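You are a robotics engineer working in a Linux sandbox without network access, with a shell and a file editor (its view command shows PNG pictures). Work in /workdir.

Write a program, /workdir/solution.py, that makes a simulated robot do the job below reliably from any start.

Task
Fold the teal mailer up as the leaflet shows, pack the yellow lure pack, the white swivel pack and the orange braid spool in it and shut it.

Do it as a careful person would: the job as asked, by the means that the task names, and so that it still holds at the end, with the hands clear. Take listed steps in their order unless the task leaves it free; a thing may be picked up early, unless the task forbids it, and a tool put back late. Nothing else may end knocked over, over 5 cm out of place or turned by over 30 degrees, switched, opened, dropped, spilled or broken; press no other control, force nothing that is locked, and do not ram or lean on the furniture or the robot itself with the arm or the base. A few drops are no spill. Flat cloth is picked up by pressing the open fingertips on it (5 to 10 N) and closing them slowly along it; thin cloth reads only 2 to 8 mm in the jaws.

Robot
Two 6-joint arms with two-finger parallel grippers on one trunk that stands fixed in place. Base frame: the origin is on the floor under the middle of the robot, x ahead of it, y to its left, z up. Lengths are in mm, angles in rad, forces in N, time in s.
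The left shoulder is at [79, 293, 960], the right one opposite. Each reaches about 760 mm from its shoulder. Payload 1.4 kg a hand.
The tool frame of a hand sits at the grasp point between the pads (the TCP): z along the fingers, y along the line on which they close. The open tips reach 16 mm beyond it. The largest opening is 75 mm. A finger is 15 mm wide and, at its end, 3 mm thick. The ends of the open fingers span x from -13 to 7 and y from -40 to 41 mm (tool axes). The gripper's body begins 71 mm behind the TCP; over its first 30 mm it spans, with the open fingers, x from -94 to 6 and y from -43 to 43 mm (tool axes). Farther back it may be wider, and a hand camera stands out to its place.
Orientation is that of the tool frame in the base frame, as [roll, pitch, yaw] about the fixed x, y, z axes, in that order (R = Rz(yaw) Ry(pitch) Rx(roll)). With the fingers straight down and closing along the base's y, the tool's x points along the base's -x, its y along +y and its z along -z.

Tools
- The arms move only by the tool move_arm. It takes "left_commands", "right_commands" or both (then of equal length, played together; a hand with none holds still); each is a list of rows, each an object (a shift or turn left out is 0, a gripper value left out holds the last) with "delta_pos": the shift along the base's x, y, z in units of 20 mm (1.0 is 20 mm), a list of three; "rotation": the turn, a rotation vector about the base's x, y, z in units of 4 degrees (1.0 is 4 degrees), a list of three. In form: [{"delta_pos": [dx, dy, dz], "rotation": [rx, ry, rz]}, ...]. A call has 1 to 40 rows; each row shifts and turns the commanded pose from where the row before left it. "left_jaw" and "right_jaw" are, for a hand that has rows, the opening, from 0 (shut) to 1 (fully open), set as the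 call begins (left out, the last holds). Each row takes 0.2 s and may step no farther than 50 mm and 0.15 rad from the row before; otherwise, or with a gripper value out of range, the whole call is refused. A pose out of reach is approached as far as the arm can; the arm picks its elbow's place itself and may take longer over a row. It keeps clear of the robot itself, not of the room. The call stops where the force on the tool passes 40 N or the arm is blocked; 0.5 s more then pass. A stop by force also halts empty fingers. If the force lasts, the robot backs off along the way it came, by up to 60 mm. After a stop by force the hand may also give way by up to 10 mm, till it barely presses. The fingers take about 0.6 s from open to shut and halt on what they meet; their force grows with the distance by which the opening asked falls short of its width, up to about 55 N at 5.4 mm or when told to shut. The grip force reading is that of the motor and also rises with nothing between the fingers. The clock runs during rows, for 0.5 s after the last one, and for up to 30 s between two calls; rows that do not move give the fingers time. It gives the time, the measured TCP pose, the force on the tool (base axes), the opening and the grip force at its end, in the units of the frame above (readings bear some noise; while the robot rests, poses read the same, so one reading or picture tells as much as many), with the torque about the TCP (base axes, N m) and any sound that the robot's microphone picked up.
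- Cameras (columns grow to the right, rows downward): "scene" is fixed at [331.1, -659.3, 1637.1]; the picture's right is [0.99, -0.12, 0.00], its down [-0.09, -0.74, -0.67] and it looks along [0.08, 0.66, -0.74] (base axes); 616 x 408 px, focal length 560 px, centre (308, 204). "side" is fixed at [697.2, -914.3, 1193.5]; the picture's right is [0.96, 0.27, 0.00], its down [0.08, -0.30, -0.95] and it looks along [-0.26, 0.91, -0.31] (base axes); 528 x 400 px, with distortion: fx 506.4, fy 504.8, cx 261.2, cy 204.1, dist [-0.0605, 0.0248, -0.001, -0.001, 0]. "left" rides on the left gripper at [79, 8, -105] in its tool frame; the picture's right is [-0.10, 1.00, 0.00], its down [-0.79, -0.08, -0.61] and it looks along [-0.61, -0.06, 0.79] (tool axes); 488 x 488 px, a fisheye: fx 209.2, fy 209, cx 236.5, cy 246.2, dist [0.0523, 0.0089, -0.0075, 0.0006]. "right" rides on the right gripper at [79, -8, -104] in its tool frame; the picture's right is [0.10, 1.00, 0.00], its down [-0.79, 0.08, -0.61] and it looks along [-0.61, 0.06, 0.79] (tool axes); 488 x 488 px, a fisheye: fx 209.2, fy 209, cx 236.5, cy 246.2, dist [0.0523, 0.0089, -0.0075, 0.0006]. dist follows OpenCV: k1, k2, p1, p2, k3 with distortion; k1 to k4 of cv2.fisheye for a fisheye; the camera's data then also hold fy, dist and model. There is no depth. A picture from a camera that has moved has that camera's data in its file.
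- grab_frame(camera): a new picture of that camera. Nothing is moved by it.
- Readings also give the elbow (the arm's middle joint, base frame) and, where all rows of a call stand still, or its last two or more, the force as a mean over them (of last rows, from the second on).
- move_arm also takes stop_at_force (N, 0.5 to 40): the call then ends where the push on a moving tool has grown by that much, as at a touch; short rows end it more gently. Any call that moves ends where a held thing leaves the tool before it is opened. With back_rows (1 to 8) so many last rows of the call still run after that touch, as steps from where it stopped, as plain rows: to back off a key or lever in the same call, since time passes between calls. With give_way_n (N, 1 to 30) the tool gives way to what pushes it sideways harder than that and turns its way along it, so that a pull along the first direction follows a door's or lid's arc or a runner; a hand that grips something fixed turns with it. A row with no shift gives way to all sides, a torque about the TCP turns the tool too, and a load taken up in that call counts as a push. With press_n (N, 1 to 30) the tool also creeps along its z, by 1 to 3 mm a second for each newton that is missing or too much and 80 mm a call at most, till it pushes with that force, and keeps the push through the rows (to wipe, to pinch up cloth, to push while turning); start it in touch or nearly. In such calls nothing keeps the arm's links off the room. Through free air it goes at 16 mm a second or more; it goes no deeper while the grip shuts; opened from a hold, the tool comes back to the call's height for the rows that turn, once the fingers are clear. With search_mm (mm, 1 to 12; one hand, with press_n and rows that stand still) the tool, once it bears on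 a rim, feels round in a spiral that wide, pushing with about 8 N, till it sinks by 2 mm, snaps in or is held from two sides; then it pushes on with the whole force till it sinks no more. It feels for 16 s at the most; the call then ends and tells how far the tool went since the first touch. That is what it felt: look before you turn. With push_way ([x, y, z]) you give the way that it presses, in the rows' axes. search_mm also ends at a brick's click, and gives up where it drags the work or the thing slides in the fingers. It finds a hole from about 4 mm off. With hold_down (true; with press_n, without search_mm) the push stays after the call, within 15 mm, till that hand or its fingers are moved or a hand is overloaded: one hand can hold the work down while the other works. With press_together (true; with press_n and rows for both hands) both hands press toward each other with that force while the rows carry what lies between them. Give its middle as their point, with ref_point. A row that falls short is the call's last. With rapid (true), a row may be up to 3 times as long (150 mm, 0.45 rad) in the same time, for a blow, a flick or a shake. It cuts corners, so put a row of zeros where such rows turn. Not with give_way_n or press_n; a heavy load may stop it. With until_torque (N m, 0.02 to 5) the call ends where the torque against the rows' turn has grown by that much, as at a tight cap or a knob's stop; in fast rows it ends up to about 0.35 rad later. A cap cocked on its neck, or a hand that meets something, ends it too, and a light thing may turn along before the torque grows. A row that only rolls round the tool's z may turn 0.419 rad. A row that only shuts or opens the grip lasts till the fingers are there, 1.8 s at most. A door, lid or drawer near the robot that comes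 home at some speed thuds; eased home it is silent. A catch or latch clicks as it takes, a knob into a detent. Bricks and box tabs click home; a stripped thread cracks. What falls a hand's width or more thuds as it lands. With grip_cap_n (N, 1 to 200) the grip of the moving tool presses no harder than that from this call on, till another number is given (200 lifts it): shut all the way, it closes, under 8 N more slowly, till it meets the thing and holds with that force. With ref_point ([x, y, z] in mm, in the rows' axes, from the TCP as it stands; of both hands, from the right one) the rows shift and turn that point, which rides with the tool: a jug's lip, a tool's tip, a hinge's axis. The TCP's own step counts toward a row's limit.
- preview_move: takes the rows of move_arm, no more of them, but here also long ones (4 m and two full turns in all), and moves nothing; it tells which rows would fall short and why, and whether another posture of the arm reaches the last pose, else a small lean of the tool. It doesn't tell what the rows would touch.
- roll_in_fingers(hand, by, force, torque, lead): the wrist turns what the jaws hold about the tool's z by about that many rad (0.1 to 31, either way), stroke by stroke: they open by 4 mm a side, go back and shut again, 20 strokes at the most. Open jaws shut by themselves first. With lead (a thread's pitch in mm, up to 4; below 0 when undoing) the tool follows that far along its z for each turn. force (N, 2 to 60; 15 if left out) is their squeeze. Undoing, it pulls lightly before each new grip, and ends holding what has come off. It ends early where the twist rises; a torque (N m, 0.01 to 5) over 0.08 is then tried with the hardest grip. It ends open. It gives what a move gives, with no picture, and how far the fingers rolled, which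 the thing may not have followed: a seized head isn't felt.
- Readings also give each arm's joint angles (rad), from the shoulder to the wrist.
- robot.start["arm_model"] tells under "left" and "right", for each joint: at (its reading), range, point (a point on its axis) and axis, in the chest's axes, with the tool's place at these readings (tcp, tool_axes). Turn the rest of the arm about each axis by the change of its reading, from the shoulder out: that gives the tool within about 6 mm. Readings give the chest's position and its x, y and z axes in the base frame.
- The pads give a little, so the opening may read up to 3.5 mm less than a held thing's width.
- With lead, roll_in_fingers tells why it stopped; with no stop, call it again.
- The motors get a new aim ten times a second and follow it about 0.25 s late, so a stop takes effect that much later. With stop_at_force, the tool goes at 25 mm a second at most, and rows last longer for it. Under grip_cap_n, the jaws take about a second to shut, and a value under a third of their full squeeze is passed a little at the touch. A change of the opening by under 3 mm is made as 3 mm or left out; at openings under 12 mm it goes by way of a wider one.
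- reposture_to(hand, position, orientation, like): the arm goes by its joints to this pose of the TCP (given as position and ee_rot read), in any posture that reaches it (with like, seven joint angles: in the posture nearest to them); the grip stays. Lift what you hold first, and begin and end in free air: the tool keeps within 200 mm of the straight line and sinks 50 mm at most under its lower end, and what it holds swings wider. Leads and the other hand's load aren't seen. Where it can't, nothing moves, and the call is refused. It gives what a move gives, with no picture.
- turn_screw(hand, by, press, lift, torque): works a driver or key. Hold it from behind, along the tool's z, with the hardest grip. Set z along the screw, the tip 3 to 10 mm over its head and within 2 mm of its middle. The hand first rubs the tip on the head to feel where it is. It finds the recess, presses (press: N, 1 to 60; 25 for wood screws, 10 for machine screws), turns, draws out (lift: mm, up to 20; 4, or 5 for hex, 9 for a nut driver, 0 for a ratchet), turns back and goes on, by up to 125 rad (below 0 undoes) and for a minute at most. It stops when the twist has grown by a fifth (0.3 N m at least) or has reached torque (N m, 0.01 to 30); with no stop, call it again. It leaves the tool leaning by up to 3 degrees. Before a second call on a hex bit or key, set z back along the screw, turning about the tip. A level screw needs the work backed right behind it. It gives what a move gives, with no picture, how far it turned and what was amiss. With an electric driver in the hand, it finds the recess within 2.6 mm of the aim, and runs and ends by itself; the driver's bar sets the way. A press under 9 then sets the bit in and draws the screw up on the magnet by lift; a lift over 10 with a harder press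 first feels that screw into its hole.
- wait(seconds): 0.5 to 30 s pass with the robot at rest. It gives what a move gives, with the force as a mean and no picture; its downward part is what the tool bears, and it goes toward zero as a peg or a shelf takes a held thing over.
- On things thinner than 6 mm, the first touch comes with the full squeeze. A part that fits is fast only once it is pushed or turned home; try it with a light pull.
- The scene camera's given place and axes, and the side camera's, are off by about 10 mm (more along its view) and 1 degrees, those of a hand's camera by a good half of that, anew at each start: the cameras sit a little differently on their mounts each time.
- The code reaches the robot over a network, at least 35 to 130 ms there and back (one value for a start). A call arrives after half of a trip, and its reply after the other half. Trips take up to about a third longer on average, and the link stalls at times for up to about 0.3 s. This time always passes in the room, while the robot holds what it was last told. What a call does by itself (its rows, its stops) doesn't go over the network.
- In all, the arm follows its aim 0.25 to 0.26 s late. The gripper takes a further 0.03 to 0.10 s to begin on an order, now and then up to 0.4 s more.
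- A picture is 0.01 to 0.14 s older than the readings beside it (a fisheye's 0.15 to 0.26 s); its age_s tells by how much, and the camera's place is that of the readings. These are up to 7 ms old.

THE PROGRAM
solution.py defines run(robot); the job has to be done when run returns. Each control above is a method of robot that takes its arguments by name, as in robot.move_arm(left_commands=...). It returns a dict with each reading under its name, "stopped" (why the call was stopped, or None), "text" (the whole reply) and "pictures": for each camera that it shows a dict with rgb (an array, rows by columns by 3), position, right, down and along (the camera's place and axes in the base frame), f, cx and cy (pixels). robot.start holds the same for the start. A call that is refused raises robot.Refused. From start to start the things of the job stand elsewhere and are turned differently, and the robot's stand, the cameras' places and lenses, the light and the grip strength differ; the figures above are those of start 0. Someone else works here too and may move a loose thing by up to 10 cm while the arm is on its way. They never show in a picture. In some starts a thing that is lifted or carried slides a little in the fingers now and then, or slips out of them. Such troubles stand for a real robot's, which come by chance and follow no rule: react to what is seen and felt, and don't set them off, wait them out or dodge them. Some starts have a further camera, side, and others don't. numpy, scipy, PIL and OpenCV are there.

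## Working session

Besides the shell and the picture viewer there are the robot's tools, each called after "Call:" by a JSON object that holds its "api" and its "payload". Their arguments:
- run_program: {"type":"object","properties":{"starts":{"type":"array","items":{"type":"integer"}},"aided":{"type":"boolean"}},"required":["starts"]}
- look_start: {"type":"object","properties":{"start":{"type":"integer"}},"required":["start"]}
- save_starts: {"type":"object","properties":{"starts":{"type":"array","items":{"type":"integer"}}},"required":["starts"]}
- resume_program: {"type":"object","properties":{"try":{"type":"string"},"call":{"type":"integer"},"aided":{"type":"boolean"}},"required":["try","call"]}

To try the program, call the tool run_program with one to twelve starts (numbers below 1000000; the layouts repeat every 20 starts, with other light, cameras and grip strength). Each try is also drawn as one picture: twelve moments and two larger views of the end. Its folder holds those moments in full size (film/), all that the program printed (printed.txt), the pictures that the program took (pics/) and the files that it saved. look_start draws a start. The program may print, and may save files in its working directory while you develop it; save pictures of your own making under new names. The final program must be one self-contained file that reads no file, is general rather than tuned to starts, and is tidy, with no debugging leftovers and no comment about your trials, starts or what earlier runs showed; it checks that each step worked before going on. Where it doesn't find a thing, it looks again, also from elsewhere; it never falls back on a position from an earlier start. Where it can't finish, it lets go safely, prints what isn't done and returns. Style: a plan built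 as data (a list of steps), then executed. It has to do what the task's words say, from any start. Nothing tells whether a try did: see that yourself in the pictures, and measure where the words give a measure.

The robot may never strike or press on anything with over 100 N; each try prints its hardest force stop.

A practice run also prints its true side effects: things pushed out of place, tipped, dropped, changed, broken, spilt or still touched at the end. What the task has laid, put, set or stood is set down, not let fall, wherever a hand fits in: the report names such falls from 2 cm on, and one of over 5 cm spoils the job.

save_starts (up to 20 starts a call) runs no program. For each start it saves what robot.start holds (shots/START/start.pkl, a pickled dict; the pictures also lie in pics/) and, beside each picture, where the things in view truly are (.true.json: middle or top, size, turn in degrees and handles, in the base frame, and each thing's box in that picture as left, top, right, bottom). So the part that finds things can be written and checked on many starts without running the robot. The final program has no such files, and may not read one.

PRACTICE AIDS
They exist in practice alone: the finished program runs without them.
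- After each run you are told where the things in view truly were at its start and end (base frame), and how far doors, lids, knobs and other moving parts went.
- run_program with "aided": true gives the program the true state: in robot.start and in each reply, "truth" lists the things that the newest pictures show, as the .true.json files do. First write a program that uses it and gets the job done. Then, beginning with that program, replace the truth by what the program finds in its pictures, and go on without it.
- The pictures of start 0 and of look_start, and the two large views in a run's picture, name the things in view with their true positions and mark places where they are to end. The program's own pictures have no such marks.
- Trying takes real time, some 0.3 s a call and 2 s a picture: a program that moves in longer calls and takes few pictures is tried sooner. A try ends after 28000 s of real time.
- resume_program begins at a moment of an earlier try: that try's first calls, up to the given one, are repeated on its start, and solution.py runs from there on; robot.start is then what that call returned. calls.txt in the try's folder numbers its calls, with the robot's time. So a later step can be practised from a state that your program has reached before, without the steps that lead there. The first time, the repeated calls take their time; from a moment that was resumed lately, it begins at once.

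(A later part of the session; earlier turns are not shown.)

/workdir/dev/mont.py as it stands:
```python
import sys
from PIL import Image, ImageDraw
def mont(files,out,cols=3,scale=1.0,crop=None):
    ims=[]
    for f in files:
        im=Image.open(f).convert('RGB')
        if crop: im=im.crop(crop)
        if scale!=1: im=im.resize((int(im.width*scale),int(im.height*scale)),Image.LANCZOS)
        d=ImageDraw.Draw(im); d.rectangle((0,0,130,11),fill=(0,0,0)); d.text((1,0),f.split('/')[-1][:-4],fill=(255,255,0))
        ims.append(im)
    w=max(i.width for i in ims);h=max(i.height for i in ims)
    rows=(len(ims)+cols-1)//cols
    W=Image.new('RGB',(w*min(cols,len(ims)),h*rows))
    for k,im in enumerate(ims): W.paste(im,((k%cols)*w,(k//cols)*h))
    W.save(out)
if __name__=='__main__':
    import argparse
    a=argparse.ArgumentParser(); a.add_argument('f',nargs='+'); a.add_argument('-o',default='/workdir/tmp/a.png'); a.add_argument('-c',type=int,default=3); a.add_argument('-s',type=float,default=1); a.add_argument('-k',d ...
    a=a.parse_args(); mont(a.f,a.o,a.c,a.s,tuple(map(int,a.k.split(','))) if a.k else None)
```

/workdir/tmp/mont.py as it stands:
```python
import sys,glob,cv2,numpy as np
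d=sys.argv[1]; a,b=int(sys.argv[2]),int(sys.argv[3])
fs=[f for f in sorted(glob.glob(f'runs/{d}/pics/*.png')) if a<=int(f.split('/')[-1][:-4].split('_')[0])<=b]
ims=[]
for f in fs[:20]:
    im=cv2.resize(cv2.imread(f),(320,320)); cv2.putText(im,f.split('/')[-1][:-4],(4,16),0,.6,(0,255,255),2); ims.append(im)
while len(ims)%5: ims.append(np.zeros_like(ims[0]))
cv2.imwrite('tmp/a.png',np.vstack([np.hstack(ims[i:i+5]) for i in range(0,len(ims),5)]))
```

View /workdir/tmp/a.png

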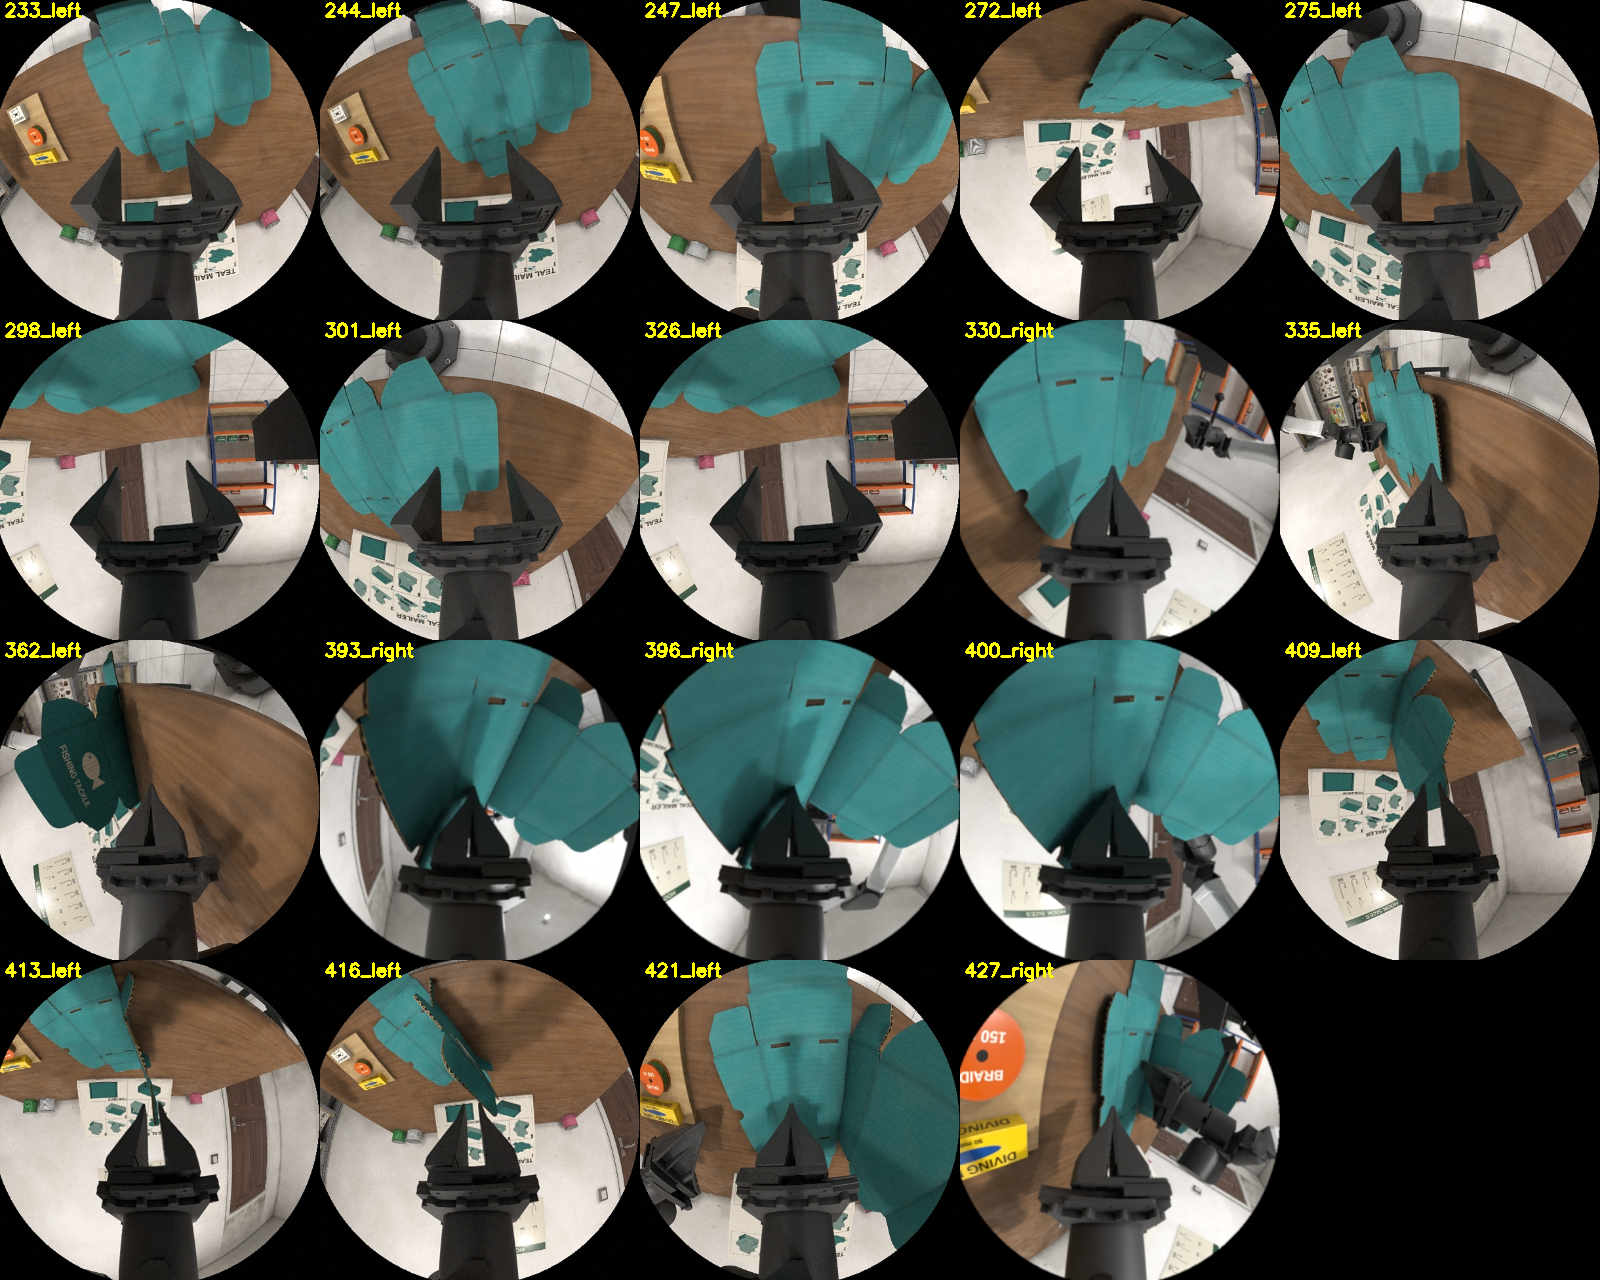

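```bash
cd /workdir && python tmp/mont.py 072_start105 226 470; cat runs/072_start105/printed.txt | head -5; sed -n 286,400p runs/072_start103/calls.txt | awk '{printf "%s:%s:%s ",$1,$2,substr($4,1,1)}'; echo; grep -n "" runs/073_start103/log.txt | tail -32 | cut -c1-200
```

```text
Trouble trying to bend the tuck's edge up: the arm was stopped: out of reach.
Trouble trying to raise the back wall: the arm was stopped: stopped in row 3 (left hand): the arm was blocked (forearm on something outside); the commanded pose is now the measured one.
Trouble trying to raise the back wall: the mailer was not found.
Trouble trying to raise the front wall: the arm was stopped: out of reach.
Trouble trying to raise the front wall: the arm was stopped: out of reach.
286:447.7:w 287:447.8:g 288:453.0:m 289:456.8:m 290:458.1:w 291:458.2:g 292:459.8:m 293:460.6:m 294:462.0:m 295:463.3:w 296:463.3:g 297:464.7:m 298:465.5:m 299:466.3:m 300:468.3:m 301:469.7:m 302:471.1:m 303:473.1:m 304:473.9:m 305:476.5:m 306:477.3:m 307:479.3:m 308:481.2:m 309:482.0:m 310:483.2:m 311:484.5:m 312:485.7:m 313:486.9:m 314:488.1:m 315:489.4:m 316:493.9:w 317:496.1:m 318:498.3:m 319:503.1:m 320:504.4:w 321:504.5:g 322:507.3:m 323:510.7:m 324:512.7:m 325:513.7:m 326:514.7:m 327:515.7:m 328:516.7:m 329:517.8:m 330:518.9:m 331:519.7:m 332:520.5:m 333:521.3:m 334:522.1:m 335:522.9:m 336:523.7:m 337:524.5:m 338:525.3:m 339:526.1:m 340:526.9:m 341:527.7:m 342:548.3:w 343:550.3:m 344:552.0:m 345:553.8:m 346:556.1:m 347:557.8:m 348:561.4:m 349:562.7:w 350:562.8:g 351:570.0:m 352:571.2:w 353:571.3:g 354:578.1:m 355:579.4:w 356:579.5:g 357:585.1:m 358:586.3:m 359:588.1:m 360:588.9:m 361:590.1:m 362:593.9:m 363:602.4:m 364:603.7:w 365:603.8:g 366:610.1:m 367:611.4:w 368:611.5:g 369:617.9:m 370:619.2:w 371:619.2:g 372:623.9:m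 373:625.7:m 374:627.5:m 375:628.8:w 376:628.9:g 377:631.1:m 378:631.9:m 379:632.6:m 380:633.9:m 381:635.1:w 382:635.2:g 383:636.8:m 384:637.5:m 385:638.4:m 386:639.3:m 387:640.1:m 388:640.9:m 389:641.6:m 390:643.2:m 391:644.2:m 392:645.0:m 393:646.0:m 394:646.9:m 395:647.7:m 396:648.7:m 397:649.7:m 398:650.5:m 399:651.5:m 400:652.3:m 
14:. 201 see l lay_out_blank:50   e 8,3,-2 0,0,1  box 341,151 101 
15:. 211 see l lay_out_blank:50   e 8,1,-2 0,0,0  box 373,154 103 
16:== bend the front wall's edge up
17:. 214 see l start_flap:79   e 7,1,-2 0,0,0  box 373,154 103 
18:. 225 0 l -69,22,0 m -2,-4,0 w68 f -6,-1,22 box 373,152 103 f=2
19:. 226 3 l -68,23,0 m -1,-3,-1 w68 f -5,0,22 box 373,152 103 f=6
20:. 227 6 l -68,23,2 m -1,-3,-1 w68 f -4,1,21 box 373,152 103 f=9
21:. 228 10.0 l -67,23,4 m -1,-3,-1 w68 f -6,1,22 box 373,152 103 f=14
22:. 229 16.0 l -67,22,8 m -1,-3,-1 w65 f -6,1,22 box 373,153 103 f=21
23:. 230 22.0 l -65,23,10 m -1,-3,-2 w65 f -6,1,22 box 373,153 103 f=27
24:. 231 28.0 l -64,23,13 m -2,-3,-2 w62 f -6,0,22 box 373,153 103 f=34
25:. 237 see l start_flap:95   e 7,1,-1 0,0,1 f~15/15 box 371,161 102 f=15
26:== bend the tuck's edge up
27:. 240 see l start_flap:79   e 7,2,-1 0,0,0  box 371,161 102 
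28:. 251 0 l 240,3,0 m 2,-1,0 w71 f 3,-1,20 box 370,163 102 
29:. 252 3 l 239,3,2 m 2,-1,-1 w71 f 4,-1,21 box 370,163 102 t=5
30:. 253 6 l 239,2,4 m 1,-1,-1 w71 f 4,-1,22 box 370,163 102 t=10
31:. 254 10.0 l 238,2,6 m 1,-1,0 w71 f 4,-1,20 box 370,162 102 t=15
32:. 255 13.666666666666666 l 237,2,8 m 0,-1,-1 w70 f 3,0,22 box 370,162 102 t=20
33:. 256 17.333333333333332 l 236,2,10 m 0,0,-1 w70 f 4,1,22 box 370,162 102 t=25
34:. 257 21.0 l 235,2,12 m 0,0,-1 w69 f 4,1,24 box 370,162 102 t=30
35:. 263 see l start_flap:95   e 9,3,-1 0,0,0 t~13/13 box 370,162 102 t=13
36:== raise the back wall
37:. 267 see r raise_back_wall:115   e 6,-1,-1 0,0,1  box 370,162 102 
38:. 272 see l raise_back_wall:117   e 6,0,-2 0,0,1  box 370,162 102 
39:. 301 see l raise_back_wall:126   e 3,0,0 0,0,0 b~68/68 box 371,162 102 b=68 t=21
40:. 324 held 18.67529365628694 l 19,0,16 m 4,0,-5 w0 f 7,0,17 box 371,161 102 b=159 l=-24 t=15 lbe=-72 rbe=-72
41:. 332 see r raise_back_wall:139   e 6,2,0 0,0,1 b~93/95 l~-8/-10 lbe~-44/-41 rbe~-44/-41 box 371,161 102 b=95 l=-10 lbe=-41 rbe=-41
42:== raise the front wall
43:. 337 see l raise_front_wall:149   e 6,1,0 0,0,1  box 371,161 102 
44:. 343 see r raise_front_wall:152   e 9,1,0 0,0,1  box 371,161 102 b=90
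45:. 383 see l raise_front_wall:164   e 6,1,0 0,0,1 f~83/85 box 371,162 102 f=85 lfe=-4 rfe=-4
```

View /workdir/tmp/a.png

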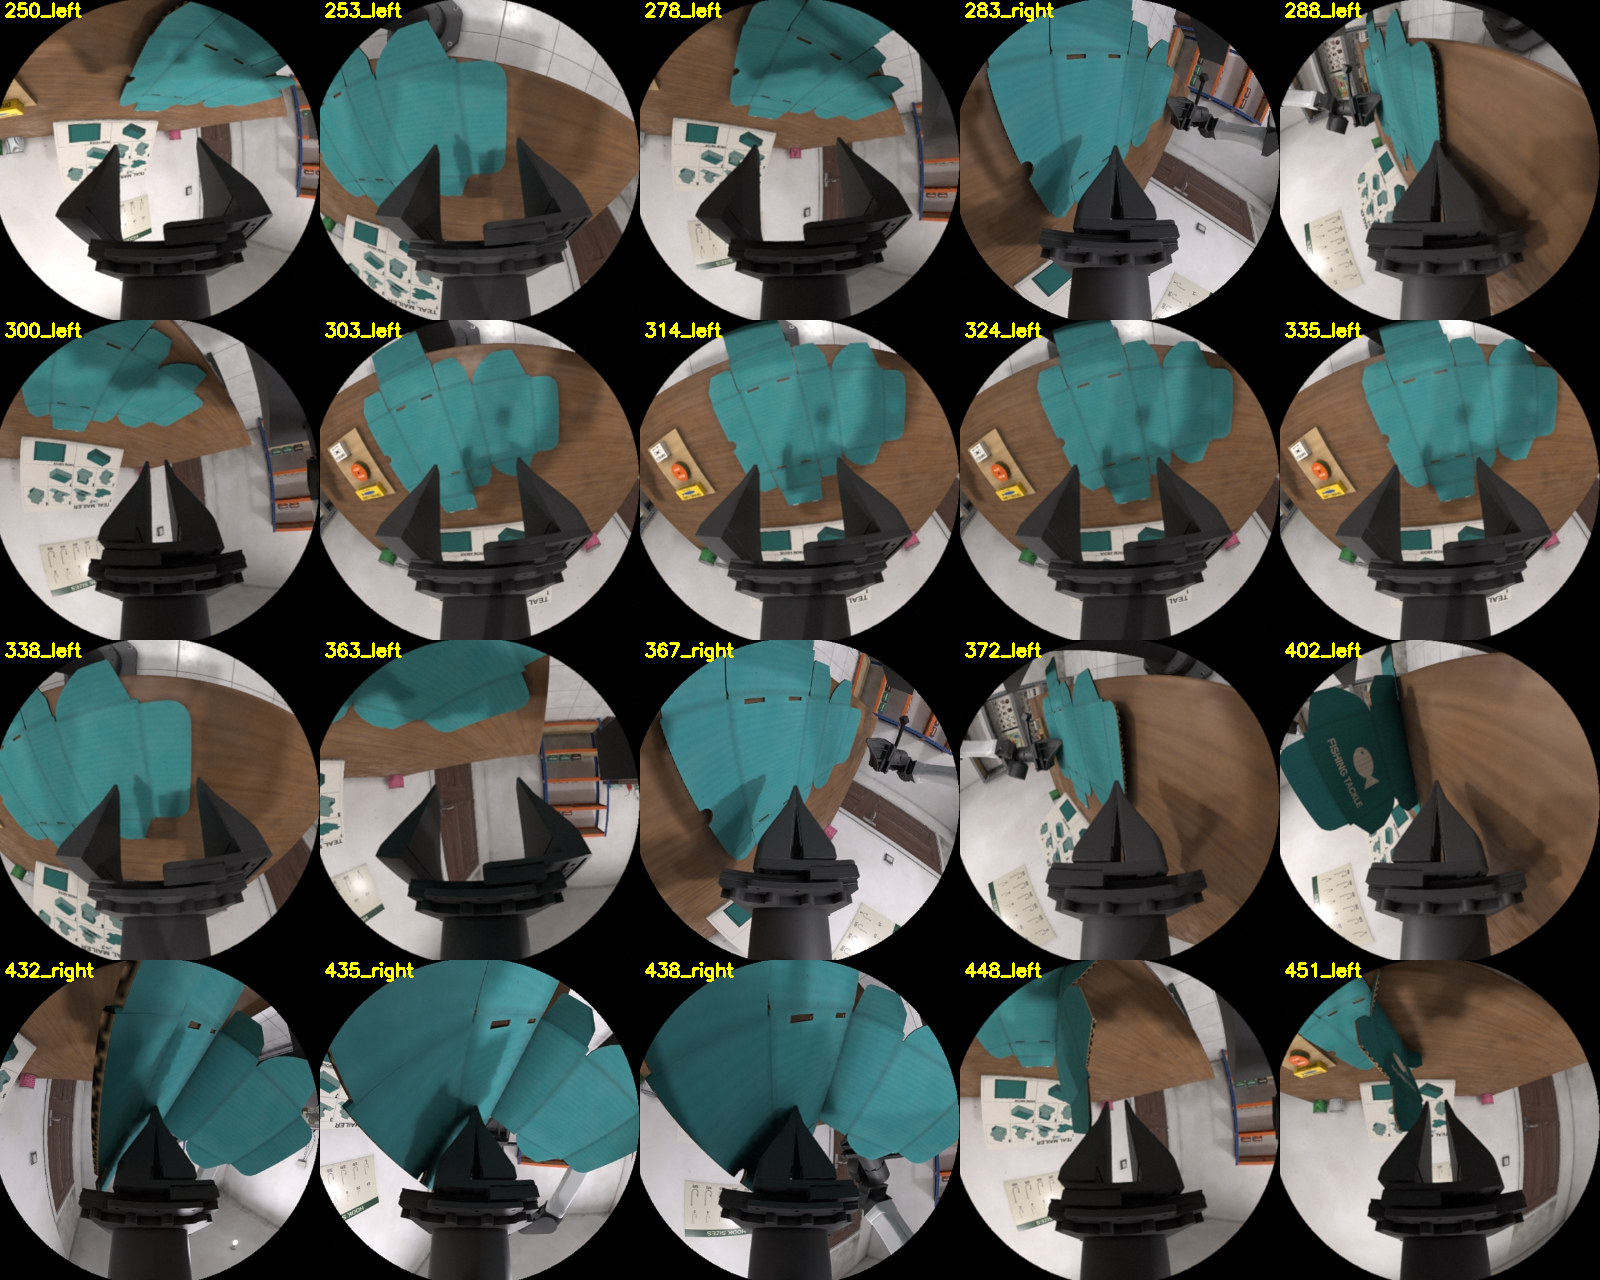

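```bash
cd /workdir && cat > solution.py <<'E'
def run(robot):
    s=robot.start
    print({k:v for k,v in s.items() if k.endswith(('position','width','ft_force','ee_rot'))})
    for t in s.get('truth',[]):
        if t['name'] in('teal mailer','teal mailer back wall','teal mailer lid','teal mailer tuck flap','teal mailer front wall'): print(t['name'],t.get('centre'),t.get('now'),t.get('tilt'))
    for c in ('right','left','scene'): robot.grab_frame(camera=c)
E
```

```text
(no output)
```

Call:
{"api": "resume_program", "payload": {"try": "072_start103", "call": 342, "aided": true}}

```text
start 103: the program ran to its end; ended at 549 s after 3 calls; force stops 0; side effects: order is still touched; order back is still touched; order flap is still touched; picture: runs/074_start103/film.png
truly, at the start (base frame, mm): teal mailer middle [395.0, 191.0, 741.0], turned -107.0 degrees; yellow lure pack middle [460.0, -189.0, 762.0], turned -89.0 degrees; teal mailer inside top [399.0, 189.0, 743.0], turned -107.0 degrees; white swivel pack middle [320.0, -201.0, 761.0], turned -89.0 degrees; orange braid spool middle [391.0, -170.0, 761.0], turned -89.0 degrees; teal mailer right front ear middle [284.0, 106.0, 741.0], turned to -0.0 degrees (shut 90.0, open 0.0); teal mailer right outer wall middle [360.0, 73.0, 741.0], turned to -0.0 degrees (shut 90.0, open 0.0); teal mailer front wall middle [316.0, 215.0, 741.0], turned to 0.0 degrees (shut 90.0, open 0.0); teal mailer right wall top middle [350.0, 42.0, 741.0], turned to 0.0 degrees (shut 90.0, open 0.0); teal mailer right inner wall middle [341.0, 12.0, 741.0], turned to 0.0 degrees (shut 90.0, open 0.0); order board middle [392.0, -190.0, 746.0], turned -89.0 degrees; teal mailer right back ear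 middle [440.0, 58.0, 741.0], turned to 0.0 degrees (shut 90.0, open 0.0); teal mailer back wall middle [475.0, 166.0, 741.0], turned to -0.0 degrees (shut 90.0, open 0.0); teal mailer left front ear middle [351.0, 323.0, 741.0], turned to -0.0 degrees (shut 90.0, open 0.0); teal mailer left outer wall middle [431.0, 308.0, 741.0], turned to -0.0 degrees (shut 90.0, open 0.0); teal mailer right lid wing middle [523.0, 44.0, 741.0], turned to 0.0 degrees (shut 90.0, open 0.0)
truly, at the end (base frame, mm): teal mailer middle [376.0, 158.0, 741.0], turned 14.0 degrees; yellow lure pack middle [460.0, -189.0, 762.0], turned -89.0 degrees; teal mailer inside top [375.0, 162.0, 743.0], turned 14.0 degrees; white swivel pack middle [320.0, -201.0, 761.0], turned -89.0 degrees; orange braid spool middle [391.0, -170.0, 761.0], turned -89.0 degrees; teal mailer back wall middle [369.0, 184.0, 753.0], turned to 156.5 degrees (shut 90.0, open 0.0); teal mailer front wall middle [395.0, 78.0, 749.0], turned to 15.8 degrees (shut 90.0, open 0.0); teal mailer lid middle [384.0, 122.0, 801.0], turned to -21.0 degrees (shut 90.0, open 0.0); teal mailer left back ear middle [269.0, 170.0, 772.0], turned to -64.0 degrees (shut 90.0, open 0.0); teal mailer right back ear middle [464.0, 217.0, 772.0], turned to -64.0 degrees (shut 90.0, open 0.0); teal mailer left lid wing middle [284.0, 97.0, 802.0], turned to 0.3 degrees (shut 90.0, open 0.0); teal mailer tuck flap middle [398.0, 64.0, 850.0], turned to 15.4 degrees (shut 90.0, open 0.0); teal mailer right lid wing middle [485.0, 146.0, 802.0], turned to 0.2 degrees (shut 90.0, open 0.0); teal mailer left front ear middle [284.0, 52.0, 749.0], turned to 0.0 degrees (shut 90.0, open 0.0); teal mailer right front ear middle [505.0, 106.0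, 749.0], turned to 0.0 degrees (shut 90.0, open 0.0); teal mailer left outer wall middle [257.0, 129.0, 742.0], turned to 0.1 degrees (shut 90.0, open 0.0)
truly, parts that move: teal mailer right front ear turns from 90 (shut) to 0 (open) degrees: -0 at the start, -0 to -0 on the way, 0 at the end; teal mailer right outer wall turns from 90 (shut) to 0 (open) degrees: -0 at the start, -0 to -0 on the way, 0 at the end; teal mailer front wall turns from 90 (shut) to 0 (open) degrees: 0 at the start, 0 to 34.8 on the way, 15.8 at the end; teal mailer right wall top turns from 90 (shut) to 0 (open) degrees: 0 at the start, 0 to 0 on the way, -0 at the end; teal mailer right inner wall turns from 90 (shut) to 0 (open) degrees: 0 at the start, 0 to 0 on the way, -0 at the end; teal mailer right back ear turns from 90 (shut) to 0 (open) degrees: 0 at the start, -64 to 0.2 on the way, -64 at the end; teal mailer back wall turns from 90 (shut) to 0 (open) degrees: -0 at the start, -0.2 to 156.5 on the way, 156.5 at the end; teal mailer left front ear turns from 90 (shut) to 0 (open) degrees: -0 at the start, -0 to -0 on the way, 0 at the end
{'left_position': [365.5, 174.9, 778.2], 'left_ee_rot': [-2.571, -0.045, -2.852], 'left_ft_force': [-1.5, 5.8, 13.9], 'left_gripper_width': 0.0, 'right_position': [384.2, 122.2, 748.9], 'right_ee_rot': [2.231, 0.03, -3.018], 'right_ft_force': [-0.4, -0.5, 20.0], 'right_gripper_width': 0.0, 'chest position': [-0.3, -0.1, 960.0]}
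teal mailer [376.0, 158.0, 741.0] None 0
teal mailer back wall [369.0, 184.0, 753.0] 156.5 None
teal mailer front wall [395.0, 78.0, 749.0] 15.8 None
teal mailer lid [384.0, 122.0, 801.0] -21.0 None
teal mailer tuck flap [398.0, 64.0, 850.0] 15.4 None
```

Call:
{"api": "resume_program", "payload": {"try": "072_start103", "call": 347, "aided": true}}

```text
start 103: the program ran to its end; ended at 558 s after 3 calls; force stops 0; side effects: order is still touched; order left inner is still touched; picture: runs/075_start103/film.png
truly, at the start (base frame, mm): teal mailer middle [395.0, 191.0, 741.0], turned -107.0 degrees; yellow lure pack middle [460.0, -189.0, 762.0], turned -89.0 degrees; teal mailer inside top [399.0, 189.0, 743.0], turned -107.0 degrees; white swivel pack middle [320.0, -201.0, 761.0], turned -89.0 degrees; orange braid spool middle [391.0, -170.0, 761.0], turned -89.0 degrees; teal mailer right front ear middle [284.0, 106.0, 741.0], turned to -0.0 degrees (shut 90.0, open 0.0); teal mailer right outer wall middle [360.0, 73.0, 741.0], turned to -0.0 degrees (shut 90.0, open 0.0); teal mailer front wall middle [316.0, 215.0, 741.0], turned to 0.0 degrees (shut 90.0, open 0.0); teal mailer right wall top middle [350.0, 42.0, 741.0], turned to 0.0 degrees (shut 90.0, open 0.0); teal mailer right inner wall middle [341.0, 12.0, 741.0], turned to 0.0 degrees (shut 90.0, open 0.0); order board middle [392.0, -190.0, 746.0], turned -89.0 degrees; teal mailer right back ear middle [440.0, 58.0, 741.0], turned to 0.0 degrees (shut 90.0, open 0.0); teal mailer back wall middle [475.0, 166.0, 741.0], turned to -0.0 degrees (shut 90.0, open 0.0); teal mailer left front ear middle [351.0, 323.0, 741.0], turned to -0.0 degrees (shut 90.0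, open 0.0); teal mailer left outer wall middle [431.0, 308.0, 741.0], turned to -0.0 degrees (shut 90.0, open 0.0); teal mailer right lid wing middle [523.0, 44.0, 741.0], turned to 0.0 degrees (shut 90.0, open 0.0)
truly, at the end (base frame, mm): teal mailer middle [377.0, 156.0, 803.0], turned 14.0 degrees; yellow lure pack middle [460.0, -189.0, 762.0], turned -89.0 degrees; teal mailer inside top [376.0, 160.0, 804.0], turned 14.0 degrees; white swivel pack middle [320.0, -201.0, 761.0], turned -89.0 degrees; orange braid spool middle [391.0, -170.0, 761.0], turned -89.0 degrees; teal mailer front wall middle [397.0, 78.0, 818.0], turned to 15.8 degrees (shut 90.0, open 0.0); teal mailer lid middle [367.0, 224.0, 907.0], turned to -8.3 degrees (shut 90.0, open 0.0); teal mailer back wall middle [365.0, 210.0, 827.0], turned to 91.8 degrees (shut 90.0, open 0.0); teal mailer left lid wing middle [267.0, 199.0, 914.0], turned to 0.3 degrees (shut 90.0, open 0.0); teal mailer tuck flap middle [370.0, 234.0, 983.0], turned to 15.6 degrees (shut 90.0, open 0.0); teal mailer left front ear middle [286.0, 52.0, 826.0], turned to 0.0 degrees (shut 90.0, open 0.0); teal mailer right front ear middle [507.0, 105.0, 810.0], turned to 0.6 degrees (shut 90.0, open 0.0); teal mailer left outer wall middle [258.0, 126.0, 808.0], turned to -6.6 degrees (shut 90.0, open 0.0); teal mailer right outer wall middle [496.0, 184.0, 795.0], turned to 0.9 degrees (shut 90.0, open 0.0); teal mailer left back ear middle [256.0, 198.0, 832.0], turned to -35.6 degrees (shut 90.0, open 0.0); teal mailer right back ear middle [468.0, 249.0, 817.0], turned to -35.6 degrees (shut 90.0, open 0.0)
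truly, parts that move: teal mailer right front ear turns from 90 (shut) to 0 (open) degrees: -0 at the start, -0 to 0.6 on the way, 0.6 at the end; teal mailer right outer wall turns from 90 (shut) to 0 (open) degrees: -0 at the start, -0 to 0.9 on the way, 0.9 at the end; teal mailer front wall turns from 90 (shut) to 0 (open) degrees: 0 at the start, 0 to 15.8 on the way, 15.8 at the end; teal mailer right wall top turns from 90 (shut) to 0 (open) degrees: 0 at the start, 0 to 0 on the way, 0 at the end; teal mailer right inner wall turns from 90 (shut) to 0 (open) degrees: 0 at the start, 0 to 0 on the way, 0 at the end; teal mailer right back ear turns from 90 (shut) to 0 (open) degrees: 0 at the start, -64 to 0 on the way, -35.6 at the end; teal mailer back wall turns from 90 (shut) to 0 (open) degrees: -0 at the start, -0 to 156.5 on the way, 91.8 at the end; teal mailer left front ear turns from 90 (shut) to 0 (open) degrees: -0 at the start, -0 to -0 on the way, 0 at the end
{'left_position': [317.0, 286.9, 919.2], 'left_ee_rot': [-2.32, -0.002, -2.854], 'left_ft_force': [0.6, -0.1, -0.9], 'left_gripper_width': 0.0, 'right_position': [388.7, 122.2, 820.9], 'right_ee_rot': [2.248, 0.054, -3.016], 'right_ft_force': [-0.5, 0.4, -2.1], 'right_gripper_width': 0.0, 'chest position': [0.1, -0.0, 960.0]}
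teal mailer [377.0, 156.0, 803.0] None 7
teal mailer front wall [397.0, 78.0, 818.0] 15.8 None
teal mailer lid [367.0, 223.0, 907.0] -8.3 None
teal mailer back wall [365.0, 210.0, 827.0] 91.8 None
teal mailer tuck flap [370.0, 233.0, 983.0] 15.6 None
```

```bash
cd /workdir && ls runs/074_start103/pics | tail -8; ls runs/075_start103/pics | tail -8; python - <<'E'
import cv2,glob,numpy as np
o=[]
for d in ('074','075'):
    f=sorted(glob.glob(f'/workdir/runs/{d}_start103/pics/*_right.png'))[-1]
    im=cv2.imread(f); c=np.clip(im[170:330,160:320].astype(float)*2.2,0,255).astype(np.uint8)
    o.append(np.hstack([im,cv2.resize(c,(488,488),interpolation=cv2.INTER_CUBIC)]))
cv2.imwrite('/workdir/tmp/a.png',np.vstack(o))
E
```

```text
387_right.json
387_right.png
388_left.json
388_left.png
389_scene.json
389_scene.png
394_right.json
394_right.png
395_left.json
395_left.png
396_scene.json
396_scene.png
```

View /workdir/tmp/a.png

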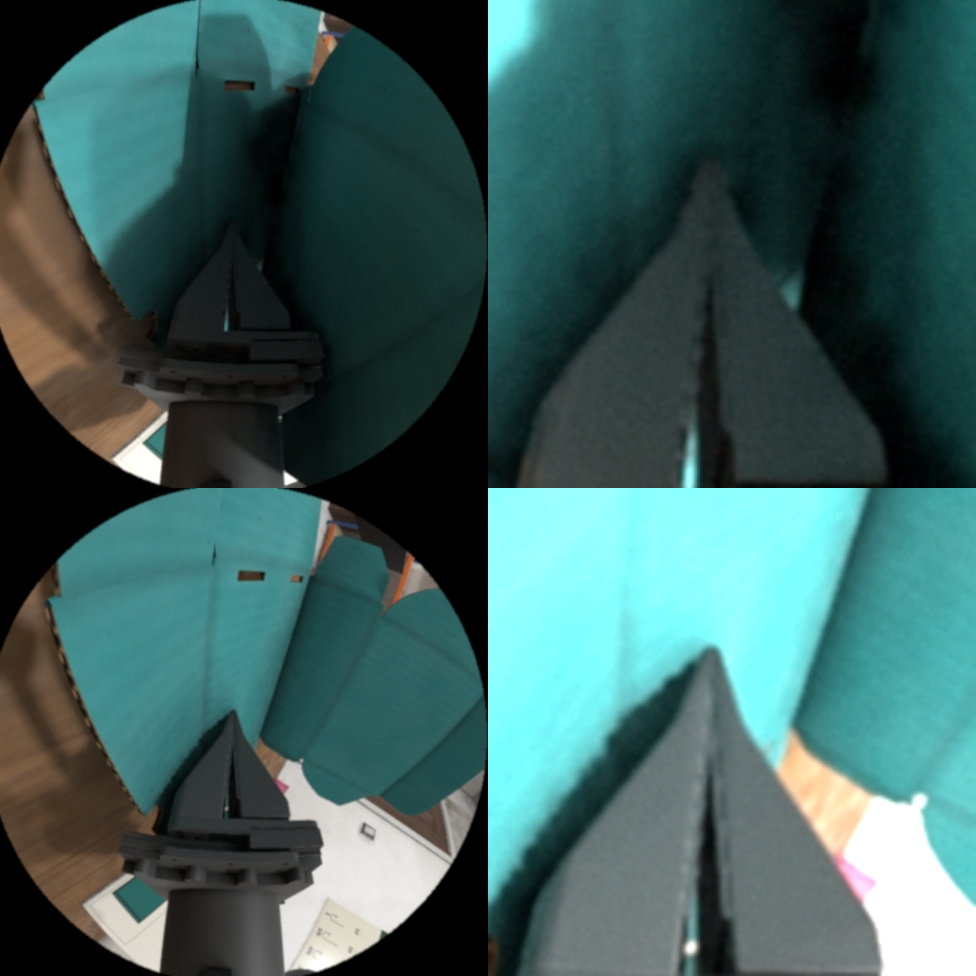

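```bash
cd /workdir && cat > solution.py <<'E'
import numpy as np
from scipy.spatial.transform import Rotation
def run(robot):
    s=robot.start
    def show(tag,r):
        t=[t for t in r.get('truth',[]) if t['name']=='teal mailer']
        print(tag,r['right_position'],r['right_ft_force'],r['right_gripper_width'],t and (t[0]['centre'],t[0]['tilt']))
    show('start',s)
    z=Rotation.from_euler('xyz',s['right_ee_rot']).as_matrix()[:,2]
    def mv(d,n=1,**k):
        r=robot.move_arm(right_commands=[{'delta_pos':(np.array(d)/20/n).tolist()}]*n,**k); show(np.round(d),r); return r
    for i in range(12):
        r=mv([0,0,5])
        if r['right_ft_force'][2]<3: break
    mv(-z*10,2); mv(-z*10,2); mv(-z*10,2); mv([0,0,20],2)
    mv([0,0,0],2,right_jaw=0.1); mv([0,0,0],2,right_jaw=0.2)
E
```

```text
(no output)
```

Call:
{"api": "resume_program", "payload": {"try": "072_start103", "call": 345, "aided": true}}

```text
start 103: the program ran to its end; ended at 562 s after 8 calls; force stops 0; side effects: order is still touched; picture: runs/076_start103/film.png
truly, at the start (base frame, mm): teal mailer middle [395.0, 191.0, 741.0], turned -107.0 degrees; yellow lure pack middle [460.0, -189.0, 762.0], turned -89.0 degrees; teal mailer inside top [399.0, 189.0, 743.0], turned -107.0 degrees; white swivel pack middle [320.0, -201.0, 761.0], turned -89.0 degrees; orange braid spool middle [391.0, -170.0, 761.0], turned -89.0 degrees; teal mailer right front ear middle [284.0, 106.0, 741.0], turned to -0.0 degrees (shut 90.0, open 0.0); teal mailer right outer wall middle [360.0, 73.0, 741.0], turned to -0.0 degrees (shut 90.0, open 0.0); teal mailer front wall middle [316.0, 215.0, 741.0], turned to 0.0 degrees (shut 90.0, open 0.0); teal mailer right wall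 top middle [350.0, 42.0, 741.0], turned to 0.0 degrees (shut 90.0, open 0.0); teal mailer right inner wall middle [341.0, 12.0, 741.0], turned to 0.0 degrees (shut 90.0, open 0.0); order board middle [392.0, -190.0, 746.0], turned -89.0 degrees; teal mailer right back ear middle [440.0, 58.0, 741.0], turned to 0.0 degrees (shut 90.0, open 0.0); teal mailer back wall middle [475.0, 166.0, 741.0], turned to -0.0 degrees (shut 90.0, open 0.0); teal mailer left front ear middle [351.0, 323.0, 741.0], turned to -0.0 degrees (shut 90.0, open 0.0); teal mailer left outer wall middle [431.0, 308.0, 741.0], turned to -0.0 degrees (shut 90.0, open 0.0); teal mailer right lid wing middle [523.0, 44.0, 741.0], turned to 0.0 degrees (shut 90.0, open 0.0)
truly, at the end (base frame, mm): teal mailer middle [372.0, 129.0, 756.0], turned 15.0 degrees; yellow lure pack middle [460.0, -189.0, 762.0], turned -89.0 degrees; teal mailer inside top [371.0, 132.0, 758.0], turned 15.0 degrees; white swivel pack middle [320.0, -201.0, 761.0], turned -89.0 degrees; orange braid spool middle [391.0, -170.0, 761.0], turned -89.0 degrees; teal mailer front wall middle [394.0, 50.0, 761.0], turned to 15.8 degrees (shut 90.0, open 0.0); teal mailer back wall middle [362.0, 181.0, 788.0], turned to 89.6 degrees (shut 90.0, open 0.0); teal mailer lid middle [370.0, 187.0, 868.0], turned to -8.3 degrees (shut 90.0, open 0.0); teal mailer right back ear middle [463.0, 222.0, 774.0], turned to -35.6 degrees (shut 90.0, open 0.0); teal mailer left front ear middle [285.0, 21.0, 773.0], turned to 0.0 degrees (shut 90.0, open 0.0); teal mailer left outer wall middle [255.0, 97.0, 770.0], turned to -0.1 degrees (shut 90.0, open 0.0); teal mailer right front ear middle [503.0, 80.0, 749.0], turned to 2.2 degrees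 (shut 90.0, open 0.0); teal mailer left back ear middle [253.0, 166.0, 799.0], turned to -35.6 degrees (shut 90.0, open 0.0); teal mailer right outer wall middle [490.0, 160.0, 745.0], turned to 4.3 degrees (shut 90.0, open 0.0); teal mailer right lid wing middle [469.0, 214.0, 857.0], turned to 0.2 degrees (shut 90.0, open 0.0); teal mailer left lid wing middle [271.0, 161.0, 880.0], turned to 0.3 degrees (shut 90.0, open 0.0)
truly, parts that move: teal mailer right front ear turns from 90 (shut) to 0 (open) degrees: -0 at the start, -0 to 2.2 on the way, 2.2 at the end; teal mailer right outer wall turns from 90 (shut) to 0 (open) degrees: -0 at the start, -0 to 4.3 on the way, 4.3 at the end; teal mailer front wall turns from 90 (shut) to 0 (open) degrees: 0 at the start, 0 to 15.8 on the way, 15.8 at the end; teal mailer right wall top turns from 90 (shut) to 0 (open) degrees: 0 at the start, 0 to 0 on the way, 0 at the end; teal mailer right inner wall turns from 90 (shut) to 0 (open) degrees: 0 at the start, 0 to 0 on the way, 0 at the end; teal mailer right back ear turns from 90 (shut) to 0 (open) degrees: 0 at the start, -64 to 0 on the way, -35.6 at the end; teal mailer back wall turns from 90 (shut) to 0 (open) degrees: -0 at the start, -0 to 156.5 on the way, 89.6 at the end; teal mailer left front ear turns from 90 (shut) to 0 (open) degrees: -0 at the start, -0 to -0 on the way, 0 at the end
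start [384.3, 122.4, 748.9] [-1.0, -0.8, 20.4] 0.0 ([376.0, 158.0, 741.0], 0)
[0 0 5] [382.5, 122.2, 748.3] [1.1, -0.2, 18.9] 0.0 ([376.0, 158.0, 741.0], 0)
[0 0 5] [385.4, 125.2, 754.4] [-0.2, -0.2, 0.3] 0.0 ([376.0, 158.0, 741.0], 0)
[ 1. -8.  6.] [386.4, 122.3, 755.3] [2.4, 2.8, 0.7] 0.0 ([375.0, 156.0, 742.0], 0)
[ 1. -8.  6.] [385.6, 113.5, 755.5] [2.2, 2.5, 0.2] 0.0 ([373.0, 147.0, 741.0], 0)
[ 1. -8.  6.] [385.3, 102.9, 758.1] [2.3, 2.7, -1.2] 0.0 ([373.0, 137.0, 744.0], 2)
[ 0  0 20] [384.7, 101.7, 777.1] [1.5, 1.7, -1.6] 0.0 ([372.0, 135.0, 763.0], 8)
[0 0 0] [383.8, 100.5, 776.9] [1.8, 1.7, -0.7] 8.0 ([372.0, 131.0, 760.0], 9)
[0 0 0] [383.7, 100.0, 776.7] [-0.4, 0.8, -1.3] 14.9 ([372.0, 129.0, 756.0], 7)
```

```bash
cd /workdir && cat > solution.py <<'E'
import numpy as np
def run(robot):
    s=robot.start
    def show(tag,r):
        t=[t for t in r.get('truth',[]) if t['name']=='teal mailer']
        print(tag,r['right_position'],r['right_ft_force'],t and (t[0]['centre'],t[0]['tilt']),r.get('stopped'))
    show('start',s)
    for i in range(3):
        r=robot.move_arm(right_commands=[{'delta_pos':[0,0,.25]}]*4); show(i,r)
E
```

```text
(no output)
```

Call:
{"api": "resume_program", "payload": {"try": "072_start103", "call": 321, "aided": true}}

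```text
start 103: the program ran to its end; ended at 509 s after 3 calls; force stops 0; side effects: order is still touched; picture: runs/077_start103/film.png
truly, at the start (base frame, mm): teal mailer middle [395.0, 191.0, 741.0], turned -107.0 degrees; yellow lure pack middle [460.0, -189.0, 762.0], turned -89.0 degrees; teal mailer inside top [399.0, 189.0, 743.0], turned -107.0 degrees; white swivel pack middle [320.0, -201.0, 761.0], turned -89.0 degrees; orange braid spool middle [391.0, -170.0, 761.0], turned -89.0 degrees; teal mailer right front ear middle [284.0, 106.0, 741.0], turned to -0.0 degrees (shut 90.0, open 0.0); teal mailer right outer wall middle [360.0, 73.0, 741.0], turned to -0.0 degrees (shut 90.0, open 0.0); teal mailer front wall middle [316.0, 215.0, 741.0], turned to 0.0 degrees (shut 90.0, open 0.0); teal mailer right wall top middle [350.0, 42.0, 741.0], turned to 0.0 degrees (shut 90.0, open 0.0); teal mailer right inner wall middle [341.0, 12.0, 741.0], turned to 0.0 degrees (shut 90.0, open 0.0); order board middle [392.0, -190.0, 746.0], turned -89.0 degrees; teal mailer right back ear middle [440.0, 58.0, 741.0], turned to 0.0 degrees (shut 90.0, open 0.0); teal mailer back wall middle [475.0, 166.0, 741.0], turned to -0.0 degrees (shut 90.0, open 0.0); teal mailer left front ear middle [351.0, 323.0, 741.0], turned to -0.0 degrees (shut 90.0, open 0.0); teal mailer left outer wall middle [431.0, 308.0, 741.0], turned to -0.0 degrees (shut 90.0, open 0.0); teal mailer right lid wing middle [523.0, 44.0, 741.0], turned to 0.0 degrees (shut 90.0, open 0.0)
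truly, at the end (base frame, mm): teal mailer middle [375.0, 158.0, 741.0], turned 14.0 degrees; yellow lure pack middle [460.0, -189.0, 762.0], turned -89.0 degrees; teal mailer inside top [374.0, 162.0, 743.0], turned 14.0 degrees; white swivel pack middle [320.0, -201.0, 761.0], turned -89.0 degrees; orange braid spool middle [391.0, -170.0, 761.0], turned -89.0 degrees; teal mailer front wall middle [395.0, 79.0, 749.0], turned to 15.8 degrees (shut 90.0, open 0.0); teal mailer left front ear middle [284.0, 53.0, 749.0], turned to 0.0 degrees (shut 90.0, open 0.0); teal mailer left outer wall middle [256.0, 129.0, 742.0], turned to 0.4 degrees (shut 90.0, open 0.0); teal mailer back wall middle [360.0, 221.0, 768.0], turned to 67.4 degrees (shut 90.0, open 0.0); teal mailer right front ear middle [505.0, 107.0, 749.0], turned to 0.0 degrees (shut 90.0, open 0.0); teal mailer left wall top middle [225.0, 121.0, 742.0], turned to -0.0 degrees (shut 90.0, open 0.0); teal mailer left back ear middle [250.0, 194.0, 767.0], turned to 0.1 degrees (shut 90.0, open 0.0); teal mailer right outer wall middle [494.0, 187.0, 742.0], turned to 0.0 degrees (shut 90.0, open 0.0); teal mailer lid middle [353.0, 251.0, 844.0], turned to 1.2 degrees (shut 90.0, open 0.0); teal mailer left inner wall middle [194.0, 114.0, 742.0], turned to -0.0 degrees (shut 90.0, open 0.0); teal mailer right back ear middle [470.0, 248.0, 767.0], turned to 0.2 degrees (shut 90.0, open 0.0)
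truly, parts that move: teal mailer right front ear turns from 90 (shut) to 0 (open) degrees: -0 at the start, -0 to -0 on the way, 0 at the end; teal mailer right outer wall turns from 90 (shut) to 0 (open) degrees: -0 at the start, -0 to -0 on the way, 0 at the end; teal mailer front wall turns from 90 (shut) to 0 (open) degrees: 0 at the start, 0 to 34.8 on the way, 15.8 at the end; teal mailer right wall top turns from 90 (shut) to 0 (open) degrees: 0 at the start, 0 to 0 on the way, -0 at the end; teal mailer right inner wall turns from 90 (shut) to 0 (open) degrees: 0 at the start, 0 to 0 on the way, -0 at the end; teal mailer right back ear turns from 90 (shut) to 0 (open) degrees: 0 at the start, 0 to 0.2 on the way, 0.2 at the end; teal mailer back wall turns from 90 (shut) to 0 (open) degrees: -0 at the start, -0.2 to 124.1 on the way, 67.4 at the end; teal mailer left front ear turns from 90 (shut) to 0 (open) degrees: -0 at the start, -0 to -0 on the way, 0 at the end
start [384.1, 122.6, 749.5] [0.7, -0.3, 20.3] ([375.0, 158.0, 741.0], 0) None
0 [383.4, 121.7, 749.7] [2.6, 4.6, 13.6] ([375.0, 158.0, 741.0], 0) None
1 [380.9, 113.9, 752.2] [2.5, 4.1, 10.3] ([375.0, 158.0, 741.0], 0) None
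2 [370.3, 101.2, 753.9] [3.2, 3.4, 8.3] ([375.0, 158.0, 741.0], 0) None
```

```bash
cd /workdir && cat > solution.py <<'E'
import numpy as np
def run(robot):
    s=robot.start
    print(s['text'][:1500])
    print({k:v for k,v in s.items() if k.endswith(('position','width','ft_force','ee_rot','angles'))})
    for h in ('left','right'):
        print(h,robot.preview_move(**{h+'_commands':[{'delta_pos':[0,0,.5]}]*4})['text'][:600])
E
sed -n 400,412p runs/072_start103/calls.txt | tr '\n' ' '
```

```text
400 652.3 s move_arm 401 653.1 s move_arm 402 654.1 s move_arm 403 655.1 s move_arm 404 656.1 s move_arm 405 657.1 s move_arm 406 658.0 s move_arm 407 658.9 s move_arm 408 659.9 s move_arm 409 661.1 s move_arm 410 667.3 s move_arm 411 668.1 s move_arm 412 669.3 s move_arm 
```

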